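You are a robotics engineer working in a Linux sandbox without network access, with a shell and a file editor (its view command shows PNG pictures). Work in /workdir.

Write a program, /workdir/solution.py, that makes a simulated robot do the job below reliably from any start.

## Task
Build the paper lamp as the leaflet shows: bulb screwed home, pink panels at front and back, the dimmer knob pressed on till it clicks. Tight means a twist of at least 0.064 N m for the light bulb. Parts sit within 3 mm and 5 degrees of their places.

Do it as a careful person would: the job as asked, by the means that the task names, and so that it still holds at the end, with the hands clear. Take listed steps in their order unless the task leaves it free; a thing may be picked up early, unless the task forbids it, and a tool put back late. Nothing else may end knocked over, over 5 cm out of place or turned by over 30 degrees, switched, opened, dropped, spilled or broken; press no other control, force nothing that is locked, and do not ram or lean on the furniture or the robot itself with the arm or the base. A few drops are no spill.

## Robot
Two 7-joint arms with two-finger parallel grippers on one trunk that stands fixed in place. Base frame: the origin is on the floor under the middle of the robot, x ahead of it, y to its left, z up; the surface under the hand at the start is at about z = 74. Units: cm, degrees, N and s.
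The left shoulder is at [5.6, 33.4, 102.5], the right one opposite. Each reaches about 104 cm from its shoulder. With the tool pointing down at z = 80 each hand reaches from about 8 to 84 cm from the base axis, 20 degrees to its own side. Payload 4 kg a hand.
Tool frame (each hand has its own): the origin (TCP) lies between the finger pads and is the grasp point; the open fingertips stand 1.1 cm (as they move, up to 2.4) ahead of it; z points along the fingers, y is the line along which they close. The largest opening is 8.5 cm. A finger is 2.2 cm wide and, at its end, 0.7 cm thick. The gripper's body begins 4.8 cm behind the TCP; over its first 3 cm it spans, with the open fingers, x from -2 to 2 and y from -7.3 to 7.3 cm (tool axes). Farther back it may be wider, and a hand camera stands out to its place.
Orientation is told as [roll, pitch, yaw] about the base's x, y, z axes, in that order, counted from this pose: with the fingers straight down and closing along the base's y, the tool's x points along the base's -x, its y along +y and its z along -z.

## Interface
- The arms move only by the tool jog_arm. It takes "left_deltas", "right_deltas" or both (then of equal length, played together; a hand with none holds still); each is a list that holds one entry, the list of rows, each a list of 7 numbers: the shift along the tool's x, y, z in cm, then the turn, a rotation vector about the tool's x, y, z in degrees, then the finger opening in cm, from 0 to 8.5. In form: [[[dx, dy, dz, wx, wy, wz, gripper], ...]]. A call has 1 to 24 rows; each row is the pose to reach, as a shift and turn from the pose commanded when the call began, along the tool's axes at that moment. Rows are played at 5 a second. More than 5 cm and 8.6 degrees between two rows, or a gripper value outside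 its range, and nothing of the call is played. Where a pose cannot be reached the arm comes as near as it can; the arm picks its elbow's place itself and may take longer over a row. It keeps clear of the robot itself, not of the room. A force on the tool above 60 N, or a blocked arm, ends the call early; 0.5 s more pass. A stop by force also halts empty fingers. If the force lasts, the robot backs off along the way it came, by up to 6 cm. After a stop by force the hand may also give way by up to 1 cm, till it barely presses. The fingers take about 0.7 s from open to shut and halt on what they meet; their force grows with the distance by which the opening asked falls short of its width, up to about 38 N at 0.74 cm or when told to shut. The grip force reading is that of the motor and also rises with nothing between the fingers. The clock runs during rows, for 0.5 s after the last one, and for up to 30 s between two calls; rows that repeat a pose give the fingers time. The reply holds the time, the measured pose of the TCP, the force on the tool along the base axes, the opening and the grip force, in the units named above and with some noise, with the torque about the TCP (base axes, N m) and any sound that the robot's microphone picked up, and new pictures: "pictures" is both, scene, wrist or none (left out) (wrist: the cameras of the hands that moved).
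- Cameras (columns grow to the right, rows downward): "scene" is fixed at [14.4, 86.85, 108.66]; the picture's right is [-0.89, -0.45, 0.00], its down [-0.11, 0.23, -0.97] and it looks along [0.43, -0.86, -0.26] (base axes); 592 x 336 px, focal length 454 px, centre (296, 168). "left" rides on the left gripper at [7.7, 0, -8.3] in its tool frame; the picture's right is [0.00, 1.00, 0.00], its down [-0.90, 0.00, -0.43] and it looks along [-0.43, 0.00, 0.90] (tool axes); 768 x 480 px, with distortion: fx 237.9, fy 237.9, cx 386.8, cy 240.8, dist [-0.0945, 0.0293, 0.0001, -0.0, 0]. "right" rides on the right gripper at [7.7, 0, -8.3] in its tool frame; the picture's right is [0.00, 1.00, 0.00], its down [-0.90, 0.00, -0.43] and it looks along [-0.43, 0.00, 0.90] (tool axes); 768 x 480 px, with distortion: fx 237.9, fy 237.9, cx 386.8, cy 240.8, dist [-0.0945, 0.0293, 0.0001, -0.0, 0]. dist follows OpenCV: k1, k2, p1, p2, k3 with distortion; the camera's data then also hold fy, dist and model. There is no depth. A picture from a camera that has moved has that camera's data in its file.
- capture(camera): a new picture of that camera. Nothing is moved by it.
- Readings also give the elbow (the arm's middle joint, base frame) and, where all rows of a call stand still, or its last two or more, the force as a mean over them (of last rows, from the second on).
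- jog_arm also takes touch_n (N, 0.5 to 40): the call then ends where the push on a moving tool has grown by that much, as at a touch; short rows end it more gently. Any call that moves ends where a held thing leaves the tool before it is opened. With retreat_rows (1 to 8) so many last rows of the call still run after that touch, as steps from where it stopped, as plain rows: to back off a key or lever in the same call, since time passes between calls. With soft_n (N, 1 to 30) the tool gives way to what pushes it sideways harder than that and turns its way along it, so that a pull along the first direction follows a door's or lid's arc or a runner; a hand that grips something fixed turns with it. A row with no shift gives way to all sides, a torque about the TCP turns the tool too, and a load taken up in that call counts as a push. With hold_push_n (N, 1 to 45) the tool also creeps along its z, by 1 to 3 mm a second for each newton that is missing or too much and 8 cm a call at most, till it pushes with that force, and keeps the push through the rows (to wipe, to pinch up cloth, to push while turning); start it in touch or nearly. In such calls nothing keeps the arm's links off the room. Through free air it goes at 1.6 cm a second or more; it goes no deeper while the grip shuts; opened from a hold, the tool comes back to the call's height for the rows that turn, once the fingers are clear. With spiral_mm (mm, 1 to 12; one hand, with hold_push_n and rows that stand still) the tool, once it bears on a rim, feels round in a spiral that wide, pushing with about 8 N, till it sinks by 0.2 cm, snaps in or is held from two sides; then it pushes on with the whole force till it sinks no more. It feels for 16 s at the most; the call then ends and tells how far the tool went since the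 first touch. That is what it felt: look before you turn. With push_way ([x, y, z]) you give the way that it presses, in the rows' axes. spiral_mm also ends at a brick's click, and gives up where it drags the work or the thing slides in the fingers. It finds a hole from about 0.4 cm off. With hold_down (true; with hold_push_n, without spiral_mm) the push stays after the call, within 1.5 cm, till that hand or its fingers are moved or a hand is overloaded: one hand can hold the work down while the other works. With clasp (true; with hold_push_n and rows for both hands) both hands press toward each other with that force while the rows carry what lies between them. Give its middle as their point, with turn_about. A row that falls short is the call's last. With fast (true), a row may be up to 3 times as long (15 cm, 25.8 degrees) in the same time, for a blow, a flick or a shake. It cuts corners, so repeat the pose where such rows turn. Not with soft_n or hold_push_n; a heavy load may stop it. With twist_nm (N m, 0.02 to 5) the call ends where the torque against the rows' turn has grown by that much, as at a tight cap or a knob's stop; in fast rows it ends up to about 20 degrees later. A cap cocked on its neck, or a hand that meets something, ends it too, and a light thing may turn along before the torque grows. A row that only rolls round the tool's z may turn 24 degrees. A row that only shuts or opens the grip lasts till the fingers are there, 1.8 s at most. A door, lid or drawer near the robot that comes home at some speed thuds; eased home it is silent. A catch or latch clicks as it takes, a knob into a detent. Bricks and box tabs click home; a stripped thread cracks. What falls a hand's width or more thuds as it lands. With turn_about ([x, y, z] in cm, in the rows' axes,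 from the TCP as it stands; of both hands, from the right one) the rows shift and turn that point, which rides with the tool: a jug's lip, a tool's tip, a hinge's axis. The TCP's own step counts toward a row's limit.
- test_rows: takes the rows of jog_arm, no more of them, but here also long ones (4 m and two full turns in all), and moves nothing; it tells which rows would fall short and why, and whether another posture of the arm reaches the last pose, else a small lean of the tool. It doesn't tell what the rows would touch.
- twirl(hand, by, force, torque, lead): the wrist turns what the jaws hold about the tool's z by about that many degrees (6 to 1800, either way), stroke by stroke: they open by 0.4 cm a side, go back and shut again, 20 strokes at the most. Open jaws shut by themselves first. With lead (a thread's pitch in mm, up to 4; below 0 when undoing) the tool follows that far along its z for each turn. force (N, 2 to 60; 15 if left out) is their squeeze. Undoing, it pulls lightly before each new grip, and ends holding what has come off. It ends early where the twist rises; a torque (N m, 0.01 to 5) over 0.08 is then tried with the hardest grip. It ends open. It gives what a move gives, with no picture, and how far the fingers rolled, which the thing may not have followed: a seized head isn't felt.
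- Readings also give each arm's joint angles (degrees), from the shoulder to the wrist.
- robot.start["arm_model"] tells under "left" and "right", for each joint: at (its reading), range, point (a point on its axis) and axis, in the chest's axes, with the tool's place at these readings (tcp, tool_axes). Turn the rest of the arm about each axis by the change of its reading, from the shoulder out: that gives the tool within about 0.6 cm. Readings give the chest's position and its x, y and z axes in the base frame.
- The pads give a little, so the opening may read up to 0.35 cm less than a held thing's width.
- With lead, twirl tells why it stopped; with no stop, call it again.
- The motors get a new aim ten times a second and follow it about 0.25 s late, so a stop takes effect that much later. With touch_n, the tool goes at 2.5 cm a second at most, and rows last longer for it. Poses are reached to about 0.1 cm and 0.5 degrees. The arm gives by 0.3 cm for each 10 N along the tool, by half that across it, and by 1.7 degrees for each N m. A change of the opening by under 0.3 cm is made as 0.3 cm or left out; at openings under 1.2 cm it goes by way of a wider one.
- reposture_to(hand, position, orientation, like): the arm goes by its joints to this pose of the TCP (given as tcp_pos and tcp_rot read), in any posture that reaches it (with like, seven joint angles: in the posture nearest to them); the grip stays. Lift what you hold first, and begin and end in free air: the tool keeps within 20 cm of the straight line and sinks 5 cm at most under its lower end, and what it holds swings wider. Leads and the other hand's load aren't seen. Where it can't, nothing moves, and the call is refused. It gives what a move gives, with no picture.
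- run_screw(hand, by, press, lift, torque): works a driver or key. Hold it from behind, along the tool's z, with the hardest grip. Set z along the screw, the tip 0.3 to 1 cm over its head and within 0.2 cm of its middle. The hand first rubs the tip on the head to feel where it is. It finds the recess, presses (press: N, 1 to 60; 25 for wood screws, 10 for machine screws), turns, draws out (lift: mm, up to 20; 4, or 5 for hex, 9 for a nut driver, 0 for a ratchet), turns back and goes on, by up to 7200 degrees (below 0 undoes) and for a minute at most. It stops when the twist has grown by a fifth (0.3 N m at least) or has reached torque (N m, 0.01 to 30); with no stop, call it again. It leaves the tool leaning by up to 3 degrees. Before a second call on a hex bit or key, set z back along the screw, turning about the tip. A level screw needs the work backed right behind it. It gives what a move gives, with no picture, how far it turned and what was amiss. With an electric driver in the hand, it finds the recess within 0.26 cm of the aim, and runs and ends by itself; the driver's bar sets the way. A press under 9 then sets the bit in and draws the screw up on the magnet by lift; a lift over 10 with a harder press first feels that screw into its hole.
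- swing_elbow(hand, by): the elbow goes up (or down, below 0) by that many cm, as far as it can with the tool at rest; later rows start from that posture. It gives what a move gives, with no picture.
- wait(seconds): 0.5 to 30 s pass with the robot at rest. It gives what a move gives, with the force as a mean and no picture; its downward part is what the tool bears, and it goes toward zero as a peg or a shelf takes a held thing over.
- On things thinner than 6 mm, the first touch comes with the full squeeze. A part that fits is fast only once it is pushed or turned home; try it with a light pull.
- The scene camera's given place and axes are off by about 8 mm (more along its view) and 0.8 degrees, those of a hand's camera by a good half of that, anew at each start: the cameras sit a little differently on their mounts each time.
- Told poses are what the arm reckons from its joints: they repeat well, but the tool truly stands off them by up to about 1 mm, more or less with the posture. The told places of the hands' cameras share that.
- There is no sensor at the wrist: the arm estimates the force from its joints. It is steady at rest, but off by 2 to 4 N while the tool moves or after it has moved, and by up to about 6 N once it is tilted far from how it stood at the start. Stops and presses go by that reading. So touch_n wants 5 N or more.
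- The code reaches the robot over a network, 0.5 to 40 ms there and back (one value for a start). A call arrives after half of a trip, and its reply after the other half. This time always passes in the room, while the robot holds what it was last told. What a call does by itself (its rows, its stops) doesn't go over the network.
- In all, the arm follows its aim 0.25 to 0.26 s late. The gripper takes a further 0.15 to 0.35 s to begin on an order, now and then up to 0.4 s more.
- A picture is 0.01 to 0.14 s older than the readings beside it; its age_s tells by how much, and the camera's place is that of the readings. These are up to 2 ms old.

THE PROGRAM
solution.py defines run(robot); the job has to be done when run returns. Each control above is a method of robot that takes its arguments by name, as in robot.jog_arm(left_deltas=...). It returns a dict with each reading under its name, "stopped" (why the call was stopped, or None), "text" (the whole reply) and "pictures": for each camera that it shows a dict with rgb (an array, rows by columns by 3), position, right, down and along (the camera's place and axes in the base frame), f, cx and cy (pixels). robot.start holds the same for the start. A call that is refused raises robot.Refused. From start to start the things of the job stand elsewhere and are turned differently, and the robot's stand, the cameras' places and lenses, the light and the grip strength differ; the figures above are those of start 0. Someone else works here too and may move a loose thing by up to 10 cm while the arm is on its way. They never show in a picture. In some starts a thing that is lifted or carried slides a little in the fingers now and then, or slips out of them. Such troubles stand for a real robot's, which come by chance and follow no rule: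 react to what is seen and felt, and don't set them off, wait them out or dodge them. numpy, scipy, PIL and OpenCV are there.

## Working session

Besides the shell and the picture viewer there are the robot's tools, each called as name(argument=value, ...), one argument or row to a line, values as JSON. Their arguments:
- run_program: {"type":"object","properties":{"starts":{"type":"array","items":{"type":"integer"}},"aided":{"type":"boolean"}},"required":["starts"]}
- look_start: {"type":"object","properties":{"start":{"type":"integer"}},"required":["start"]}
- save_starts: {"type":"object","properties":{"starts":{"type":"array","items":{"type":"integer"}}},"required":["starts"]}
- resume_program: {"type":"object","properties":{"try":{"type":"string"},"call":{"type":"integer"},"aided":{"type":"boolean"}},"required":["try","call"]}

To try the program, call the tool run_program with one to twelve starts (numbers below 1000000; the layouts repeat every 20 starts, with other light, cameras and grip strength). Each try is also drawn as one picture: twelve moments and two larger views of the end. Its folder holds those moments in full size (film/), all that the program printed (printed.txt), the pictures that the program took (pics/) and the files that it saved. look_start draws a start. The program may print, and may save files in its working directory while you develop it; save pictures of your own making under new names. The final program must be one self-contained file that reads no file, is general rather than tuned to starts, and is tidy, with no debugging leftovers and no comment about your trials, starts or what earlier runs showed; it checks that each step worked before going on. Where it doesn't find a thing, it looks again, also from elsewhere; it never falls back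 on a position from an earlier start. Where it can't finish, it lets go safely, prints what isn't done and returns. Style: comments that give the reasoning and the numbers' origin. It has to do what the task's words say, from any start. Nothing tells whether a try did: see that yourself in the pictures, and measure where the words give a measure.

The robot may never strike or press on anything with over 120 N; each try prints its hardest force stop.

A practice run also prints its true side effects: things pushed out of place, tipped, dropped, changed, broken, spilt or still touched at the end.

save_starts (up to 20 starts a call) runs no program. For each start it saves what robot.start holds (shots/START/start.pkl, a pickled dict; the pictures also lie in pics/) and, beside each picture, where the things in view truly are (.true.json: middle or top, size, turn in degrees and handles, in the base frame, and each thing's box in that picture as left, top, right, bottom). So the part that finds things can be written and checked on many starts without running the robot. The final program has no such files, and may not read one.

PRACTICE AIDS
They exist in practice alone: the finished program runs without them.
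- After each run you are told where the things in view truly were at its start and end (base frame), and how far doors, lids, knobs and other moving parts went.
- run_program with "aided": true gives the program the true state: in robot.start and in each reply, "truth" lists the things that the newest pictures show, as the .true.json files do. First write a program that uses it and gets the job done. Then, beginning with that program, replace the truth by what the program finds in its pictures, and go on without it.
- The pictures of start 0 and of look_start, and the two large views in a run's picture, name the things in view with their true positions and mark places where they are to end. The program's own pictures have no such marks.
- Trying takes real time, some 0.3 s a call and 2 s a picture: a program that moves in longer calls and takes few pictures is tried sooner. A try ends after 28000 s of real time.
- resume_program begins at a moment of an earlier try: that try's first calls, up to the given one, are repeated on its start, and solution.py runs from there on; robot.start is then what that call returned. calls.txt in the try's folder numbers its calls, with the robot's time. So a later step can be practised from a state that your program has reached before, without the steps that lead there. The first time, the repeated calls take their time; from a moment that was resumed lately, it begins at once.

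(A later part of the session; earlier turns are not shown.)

View /workdir/tmp/a.png

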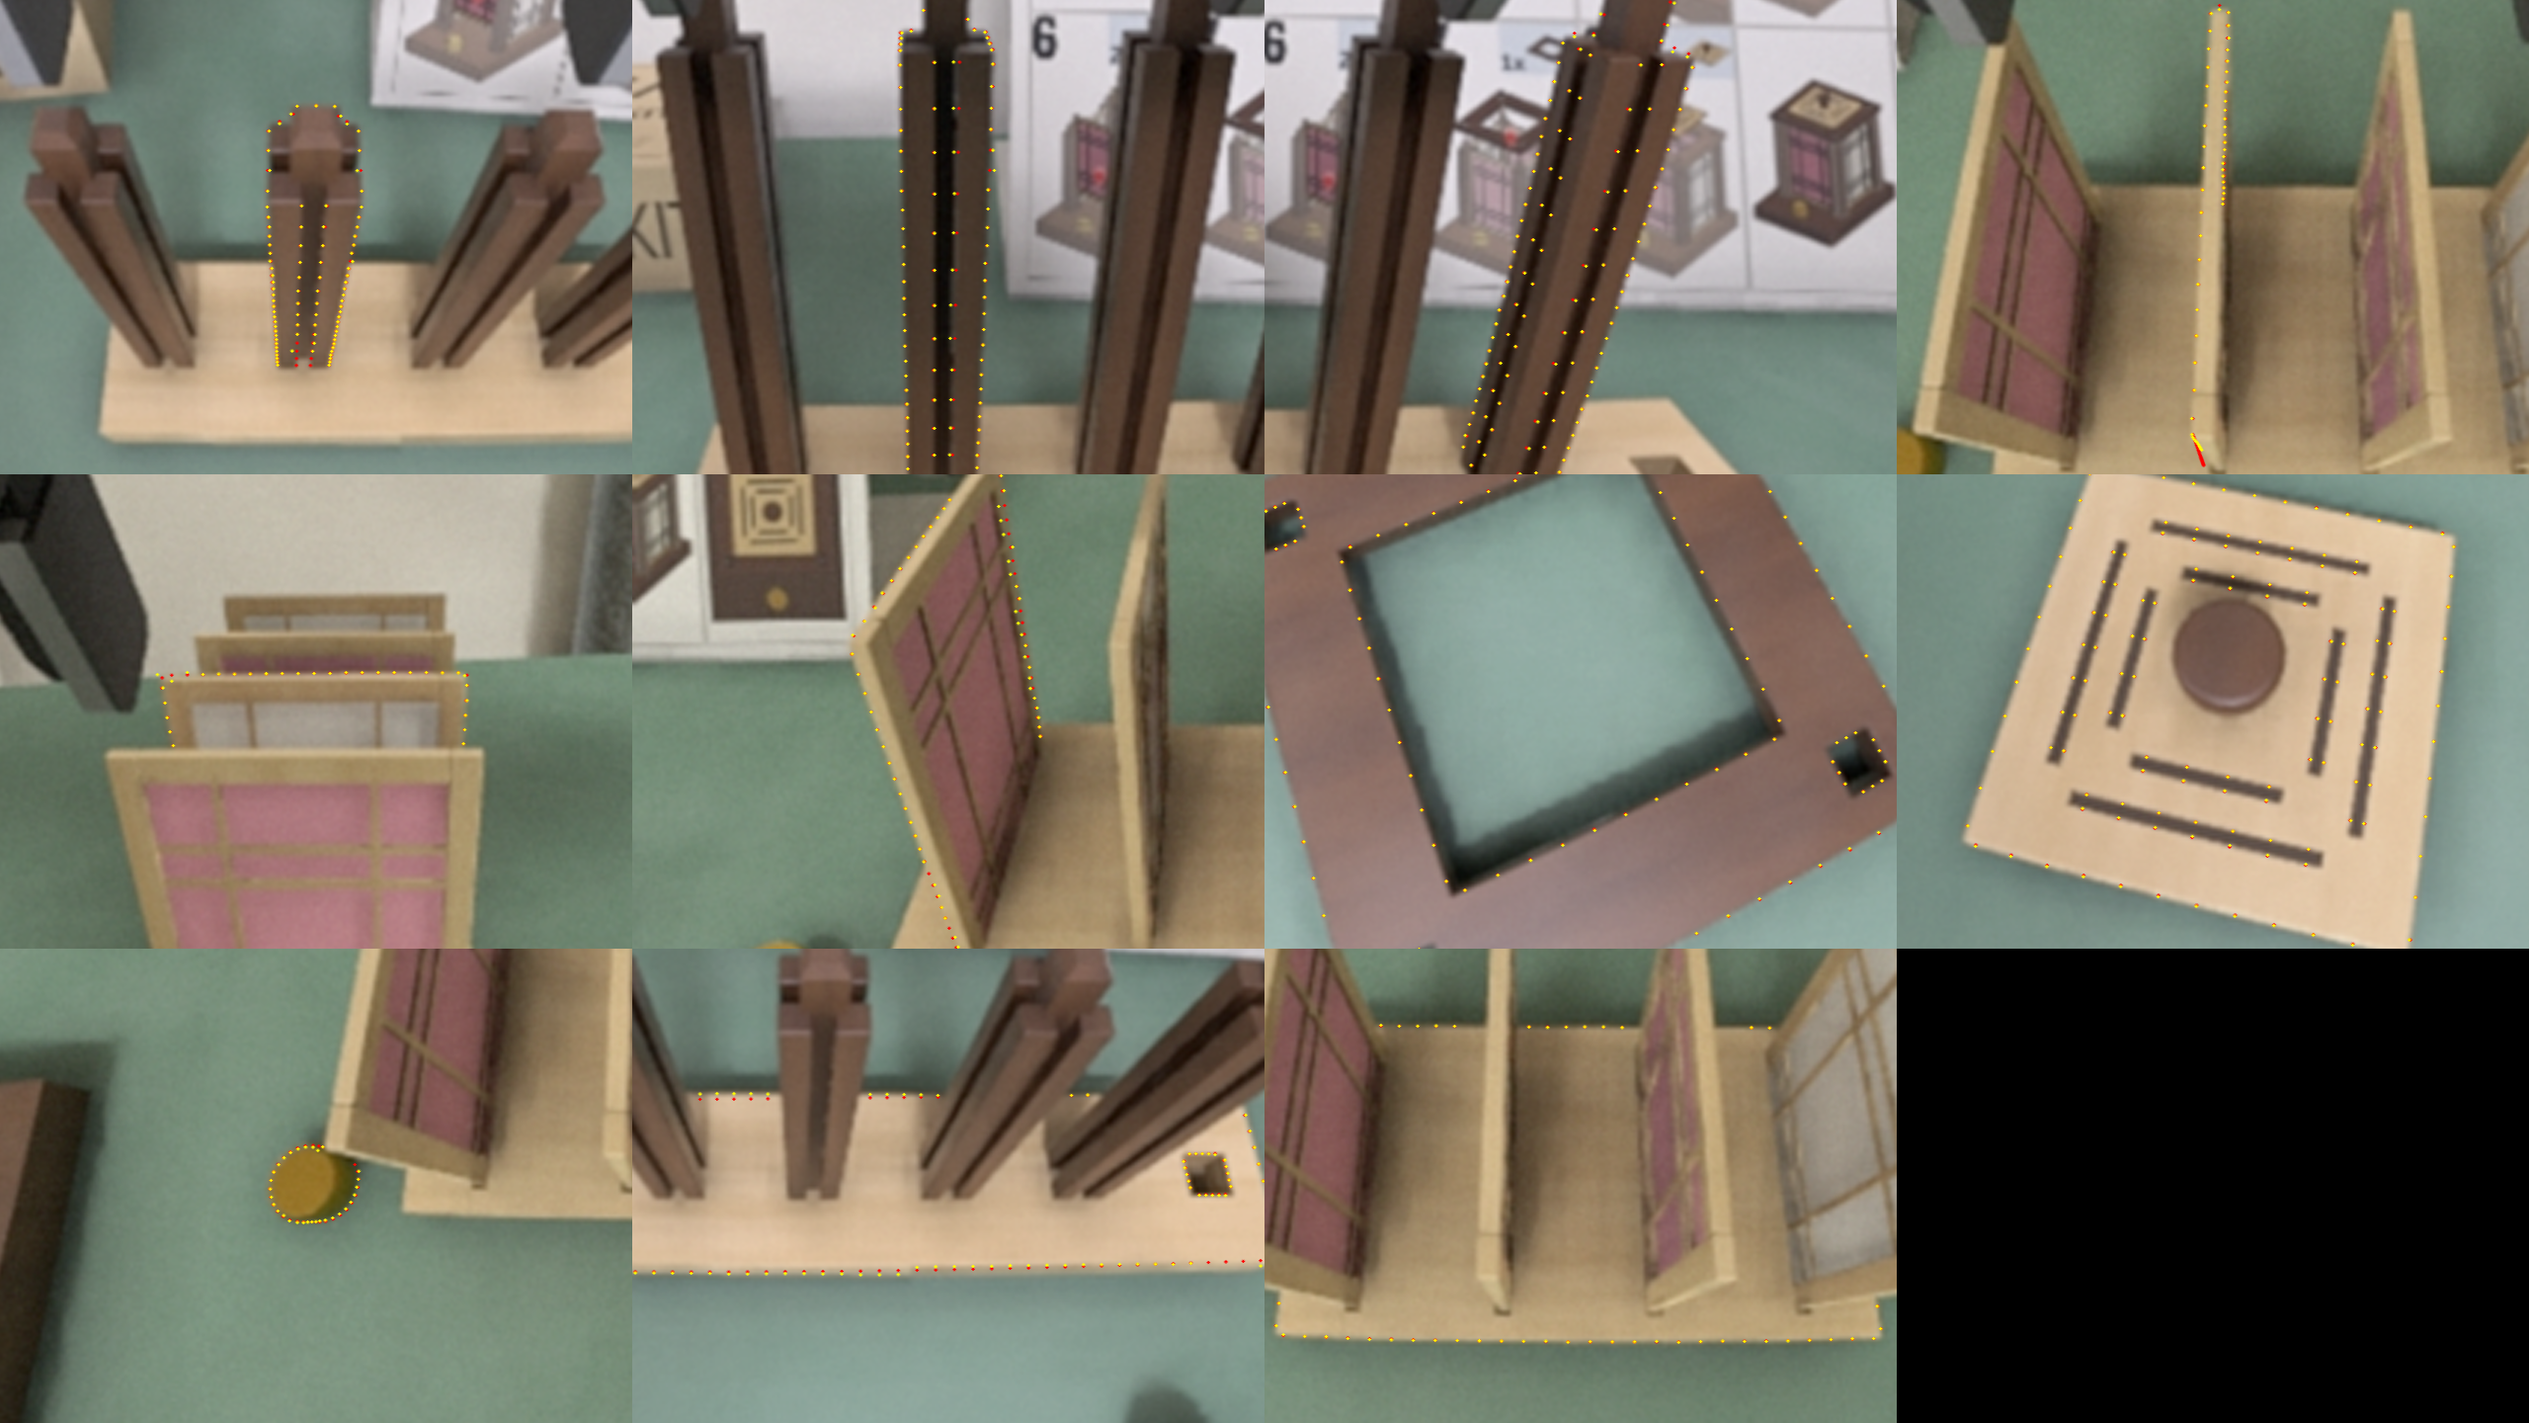

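```bash
cd /workdir; grep -h "^grip" runs/*/printed.txt | cut -c1-170 | head -30; grep -h -o "'stopped[^']*'\|\"stopped[^\"]*\"" runs/*/printed.txt | sort | uniq -c | head; grep -h -i "fall short" runs/*/printed.txt | cut -c1-600 | head -5; ls -la --time-style=full-iso runs/008_start0 | head -20; tail -3 runs/008_start0/calls.txt | cut -c1-200; python3 - <<'EOF'
import pickle
for s in range(20):
    d=pickle.load(open(f'/workdir/shots/{s}/start.pkl','rb'))
    print(s,d['left_tcp_pos'],d['left_tcp_rot'],[round(q) for q in d['left_joint angles']],d['right_tcp_pos'],d['right_tcp_rot'],[round(q) for q in d['right_joint angles']],d['chest position'])
print(d.keys()); print({k:v for k,v in d['pictures']['left'].items() if k!='rgb'})
print([j['range'] for j in d['arm_model']['left']['joints']] if 'joints' in d['arm_model']['left'] else d['arm_model']['left'])
EOF
```

```text
grip [ 64.76 -29.6   86.96] [  0.2 -15.   -7.2] q [ -19.    45.2  -41.7   87.9 -134.5  -48.4  -45.8] g 0.39 33.8 F [-1.5  0.6  1.3] None []
grip [ 64.89 -29.61  87.22] [ -0.3 -15.2  -6.9] q [ -19.    45.2  -42.2   87.7 -133.9  -49.   -46.1] g 2.47 0.1 F [-0.6  0.   0.1] None []
grip [70.01 25.41 87.97] [  0.  -19.9  -1.7] q [ -18.1   51.5  -50.4   80.9 -124.2  -51.4  -43.7] g 2.0 37.8 F [-0.6 -0.5 -0.4] None []
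grip [69.89 25.25 87.99] [  0.2 -20.1  -1.7] q [ -17.9   51.2  -50.2   81.3 -123.9  -51.2  -44.3] g 3.77 0.0 F [-0.3 -1.3 -0.8] None []
grip [45.77 38.53 77.57] [  0.1  -0.3 -13.1] q [ -41.9   50.2  -52.3  114.  -122.6  -46.2  -31.6] g 2.16 37.5 F [ 0.8 -1.8  7.8] None []
grip [45.54 38.31 77.5 ] [ -0.1   0.  -13. ] q [ -45.4   55.2  -60.3  114.  -116.7  -52.9  -36.9] g 4.97 0.0 F [-0.8 -0.8  0.5] None []
grip [58.2  12.54 76.53] [   0.2    0.  -141.5] q [ -10   76  -76   80 -106  -79   75] g 3.41 18.1 F [ 0.3 -0.7 -0.2] T [0.12 0.06 0.05] None []
grip [57.28 -4.8  83.38] [ -1.6  77.9 158.3] q [ 18  77 -44 119 -16 -99  39] g 5.49 0.1 F [-1.4  0.4  1.7] T [ 0.05 -0.17 -0.03] None []
grip [57.29 -4.45 82.66] [ -0.3  78.1 159.7] q [  18   78  -43  119  -15 -100   38] g 5.49 0.1 F [-0.9 -0.7 -0.3] T [ 0.04 -0.28  0.09] None []
grip [ 61.   -22.17  76.67] [  0.2   0.1 -97.3] q [  -2   54  -23   81 -155  -50 -126] g 2.55 38.1 F [-0.4 -0.9  1.3] T [ 0.15 -0.02  0.08] None []
grip [48.71 -5.08 79.39] [ 0.1 -0.1  0. ] q [   7   53  -46   91 -136  -55  -68] g 4.16 0.1 F [-1.6 -1.  -0.3] T [ 0.16 -0.08 -0.06] None []
grip [48.77 -4.97 78.99] [ 0.  -0.4  0.1] q [   8   53  -45   91 -136  -54  -68] g 4.24 0.0 F [ 0.1 -1.1 -1.2] T [ 0.14  0.25 -0.08] []
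grip [57.84 -5.24 82.25] [-0.1  0.2  0.1] q [   7   58  -46   71 -139  -68  -54] g 3.43 17.5 F [-2.3 -6.4  2.7] T [0.38 0.16 0.01] []
grip [48.72 -4.99 83.  ] [ 0.1  0.1 -0.1] q [   6   50  -48   89 -138  -59  -66] g 0.0 30.9 F [-1.4  0.1  0.2] T [ 0.03 -0.08 -0.1 ] []
grip [69.55 14.86 88.03] [  0.3 -20.4  -2.4] q [  -8   56  -58   77 -114  -60  -56] g 2.0 38.0 F [-0.7 -1.1  1.7] T [ 0.11 -0.08  0.16] []
      1 "stopped in row 1 (left hand): the force on the tool changed by as much as was asked; the commanded pose now lies on the row's line, as far along as th"
      2 "stopped in row 1 (left hand): the force on the tool changed by as much as was asked; the commanded pose now lies on the row's line, as far along as the tool got"
      1 "stopped in row 1 (right hand): the force on the tool changed by as much as was asked; the commanded pose now lies on the row's line, as far along as t"
      4 "stopped in row 1 (right hand): the force on the tool changed by as much as was asked; the commanded pose now lies on the row's line, as far along as the tool got"
      3 "stopped in row 10 (right hand): the force on the tool changed by as much as was asked; the commanded pose now lies on the row's line, as far along as "
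      1 "stopped in row 13 (right hand): the force on the tool changed by as much as was asked; the commanded pose now lies on the row's line, as far along as "
      1 "stopped in row 5 (right hand): the force on the tool changed by as much as was asked; the commanded pose now lies on the row's line, as far along as t"
      1 "stopped in row 7 (right hand): the force on the tool changed by as much as was asked; the commanded pose now lies on the row's line, as far along as t"
      1 "stopped in row 9 (right hand): the force on the tool changed by as much as was asked; the commanded pose now lies on the row's line, as far along as t"
     23 'stopped'
{'stopped': None, 'text': 'right hand would fall short: row 3 (row 3: joint 4 at its end (1 is at the shoulder); short by 33.9 cm and 0.0 degrees; no clear posture reaches the last pose from here)', 'right hand would fall short': 'row 3 (row 3: joint 4 at its end (1 is at the shoulder); short by 33.9 cm and 0.0 degrees; no clear posture reaches the last pose from here)', 'truth': [{'name': 'grooved post', 'centre': [70.1, 30.5, 83.2], 'size': [2.0, 2.0, 17.2], 'yaw': -92.0, 'tilt': 0, 'foot_top_z': [74.6, 91.8]}, {'name': 'grooved post', 'centre': [69.9, 25.3, 83.2], 'size': [2.0, 2.0, 17.2], 
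total 6684
drwxr-xr-x  4 agent agent    4096 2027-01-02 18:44:14.714958001 +0000 .
drwxr-xr-x 11 agent agent    4096 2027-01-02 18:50:13.374971109 +0000 ..
-rw-r--r--  1 agent agent    1568 1970-01-01 00:00:00.000000000 +0000 calls.txt
drwxr-xr-x  2 agent agent    4096 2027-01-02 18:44:14.662957999 +0000 film
-rw-r--r--  1 agent agent 1245478 1970-01-01 00:00:00.000000000 +0000 film.png
-rw-r--r--  1 agent agent 5565747 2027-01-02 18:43:52.534957190 +0000 log.pkl
drwxr-xr-x  2 agent agent    4096 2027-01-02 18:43:52.509964701 +0000 pics
-rw-r--r--  1 agent agent    2945 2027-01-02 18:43:52.534957190 +0000 printed.txt
-rw-r--r--  1 agent agent    3508 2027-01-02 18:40:29.224235058 +0000 solution.py
84 229.4 s jog_arm
85 229.4 s capture
86 231.3 s jog_arm
0 [45.23, 30.1, 107.39] [-0.2, 0.0, 0.1] [-46, 40, -94, 87, 39, 95, 135] [44.87, -9.97, 107.53] [0.0, 0.0, 0.0] [15, 21, -23, 77, 8, 84, 142] [-0.02, -0.01, 102.48]
1 [52.87, 33.6, 99.92] [-0.1, 0.0, -0.2] [-37, 39, -66, 83, 35, 80, 151] [44.64, -10.97, 105.72] [0.0, 0.0, -0.1] [8, 22, -32, 81, 11, 81, 140] [-0.02, -0.0, 102.47]
2 [48.71, 24.18, 104.76] [0.2, 0.0, -0.2] [-8, 20, -28, 84, 10, 78, 160] [45.06, -9.05, 106.55] [0.0, 0.0, 0.0] [16, 22, -23, 77, 8, 82, 141] [-0.01, 0.01, 102.49]
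3 [41.84, 19.1, 108.86] [0.0, 0.0, 0.0] [2, 11, -24, 87, 5, 83, 154] [43.66, -14.4, 106.77] [0.0, 0.0, 0.0] [-2, 20, -41, 84, 13, 82, 141] [-0.01, -0.01, 102.48]
4 [47.96, 25.49, 99.35] [0.0, 0.1, 0.0] [-9, 21, -26, 93, 10, 68, 161] [52.56, -13.64, 100.51] [-0.2, 0.0, 0.0] [2, 33, -36, 75, 19, 78, 142] [-0.01, -0.0, 102.49]
5 [50.37, 32.76, 100.37] [0.0, 0.0, -0.2] [41, 30, 65, 91, -28, 77, -153] [42.51, -17.57, 106.49] [0.0, 0.0, -0.2] [-11, 17, -46, 88, 13, 80, 144] [-0.01, -0.0, 102.46]
6 [49.51, 22.49, 100.4] [0.0, 0.0, 0.1] [-15, 27, -43, 87, 19, 73, 149] [43.88, -13.71, 106.0] [0.0, 0.0, 0.0] [-2, 21, -41, 84, 14, 80, 140] [0.01, 0.01, 102.46]
7 [44.23, 31.61, 110.07] [0.0, 0.0, -0.1] [-49, 40, -99, 84, 40, 100, 136] [44.9, -9.78, 103.66] [0.0, 0.0, 0.0] [11, 23, -30, 82, 12, 78, 139] [-0.02, 0.01, 102.49]
8 [45.62, 29.63, 110.06] [0.0, -0.1, 0.0] [130, -36, 85, 85, 37, 97, 138] [37.26, -5.06, 108.11] [0.1, 0.0, -0.1] [33, 15, -12, 82, 3, 82, 135] [0.0, -0.01, 102.48]
9 [47.73, 25.99, 103.85] [0.0, 0.0, 0.0] [-8, 18, -24, 88, 8, 76, 163] [45.23, -8.19, 108.39] [0.0, 0.0, -0.1] [22, 22, -16, 73, 6, 86, 143] [0.0, -0.01, 102.48]
10 [50.89, 36.63, 108.56] [0.0, -0.1, -0.1] [36, 28, 68, 78, -26, 91, -151] [52.38, -14.43, 100.24] [0.2, 0.0, 0.0] [-1, 34, -40, 77, 21, 77, 141] [-0.01, 0.0, 102.47]
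11 [41.75, 19.32, 110.01] [0.0, 0.0, -0.1] [2, 11, -23, 85, 4, 85, 155] [52.38, -14.45, 101.73] [0.1, 0.0, 0.0] [-1, 33, -40, 75, 21, 80, 142] [-0.01, 0.0, 102.47]
12 [46.16, 28.63, 108.09] [0.0, 0.0, -0.1] [-38, 25, -68, 84, 23, 86, 151] [53.74, -8.06, 99.72] [0.0, 0.0, 0.0] [13, 36, -27, 68, 16, 79, 141] [-0.01, -0.01, 102.48]
13 [46.48, 28.16, 108.62] [0.0, 0.0, 0.0] [-29, 20, -50, 83, 15, 85, 159] [53.61, -9.17, 99.48] [0.0, -0.1, -0.1] [9, 36, -32, 70, 19, 78, 139] [-0.01, 0.01, 102.49]
14 [50.51, 37.13, 101.83] [0.0, 0.0, 0.0] [29, 26, 52, 88, -20, 77, -155] [37.37, -4.62, 107.49] [0.0, 0.0, -0.1] [36, 16, -8, 83, 2, 82, 136] [0.0, -0.0, 102.49]
15 [48.27, 42.1, 108.59] [0.0, 0.0, 0.1] [10, 18, 32, 80, -9, 85, -159] [37.35, -4.64, 107.3] [0.0, 0.0, 0.0] [36, 16, -8, 83, 2, 81, 136] [-0.01, -0.01, 102.48]
16 [54.08, 38.87, 100.21] [0.0, 0.0, 0.0] [14, 28, 34, 82, -16, 75, -159] [53.18, -11.06, 101.0] [0.0, 0.0, 0.0] [7, 34, -33, 71, 18, 80, 142] [0.0, -0.01, 102.49]
17 [40.73, 21.43, 108.56] [0.0, 0.1, 0.2] [-37, 27, -85, 89, 27, 88, 132] [42.94, -16.46, 109.61] [0.0, 0.0, 0.0] [-9, 18, -46, 82, 12, 86, 144] [0.0, 0.0, 102.48]
18 [42.78, 33.56, 107.15] [0.0, -0.1, 0.0] [-56, 33, -92, 92, 33, 90, 144] [45.4, -7.41, 107.47] [0.0, 0.0, -0.1] [22, 23, -17, 73, 6, 85, 142] [0.0, 0.0, 102.48]
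19 [50.66, 44.0, 102.38] [0.0, -0.1, 0.0] [9, 24, 35, 84, -14, 76, -153] [44.99, -9.5, 103.62] [0.0, 0.0, 0.0] [11, 24, -30, 82, 12, 78, 138] [-0.0, 0.01, 102.49]
dict_keys(['stopped', 'text', 'time_s', 'left_tcp_pos', 'left_tcp_rot', 'left_force', 'left_wrist_torque', 'left_opening', 'left_grip_force', 'left_joint angles', 'left_elbow', 'right_tcp_pos', 'right_tcp_rot', 'right_force', 'right_wrist_torque', 'right_opening', 'right_grip_force', 'right_joint angles', 'right_elbow', 'chest position', 'chest axes', 'pictures', 'arm_model'])
{'position': array([ 42.88,  44.05, 110.53]), 'right': array([0.e+00, 1.e+00, 1.e-04]), 'down': array([ 9.026e-01, -1.000e-04,  4.305e-01]), 'along': array([ 4.305e-01,  1.000e-04, -9.026e-01]), 'f': 237.9, 'cx': 386.8, 'cy': 240.8, 'fy': 237.9, 'dist': array([-0.0945,  0.0293,  0.0001, -0.    ,  0.    ]), 'model': 'radial', 'age_s': 0.049}
{'at': [9.09, 23.55, 34.73, 84.34, -13.58, 76.26, -153.39], 'range': [[-175.0, 175.0], [-126.0, 126.0], [-175.0, 175.0], [2.0, 145.0], [-175.0, 175.0], [-117.0, 117.0], [-175.0, 175.0]], 'point': [[6.0, 33.0, -12.84], [6.09, 33.53, 0.0], [14.49, 32.83, 19.29], [23.03, 30.93, 38.43], [41.39, 39.43, 33.35], [50.6, 44.02, 30.85], [50.63, 44.01, 14.1]], 'axis': [[0.0, 0.0, -1.0], [0.158, 0.9874, 0.0], [0.3946, -0.0632, 0.9167], [-0.3857, 0.8941, 0.2276], [0.8688, 0.435, -0.2364], [-0.4478, 0.8941, -0.0004], [0.0011, 0.0001, -1.0]], 'slides': [False, False, False, False, False, False, False], 'tcp': [50.64, 44.01, -0.1], 'tool_axes': [[-1.0, 0.0002, -0.0011], [0.0002, 1.0, 0.0001], [0.0011, 0.0001, -1.0]]}
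```

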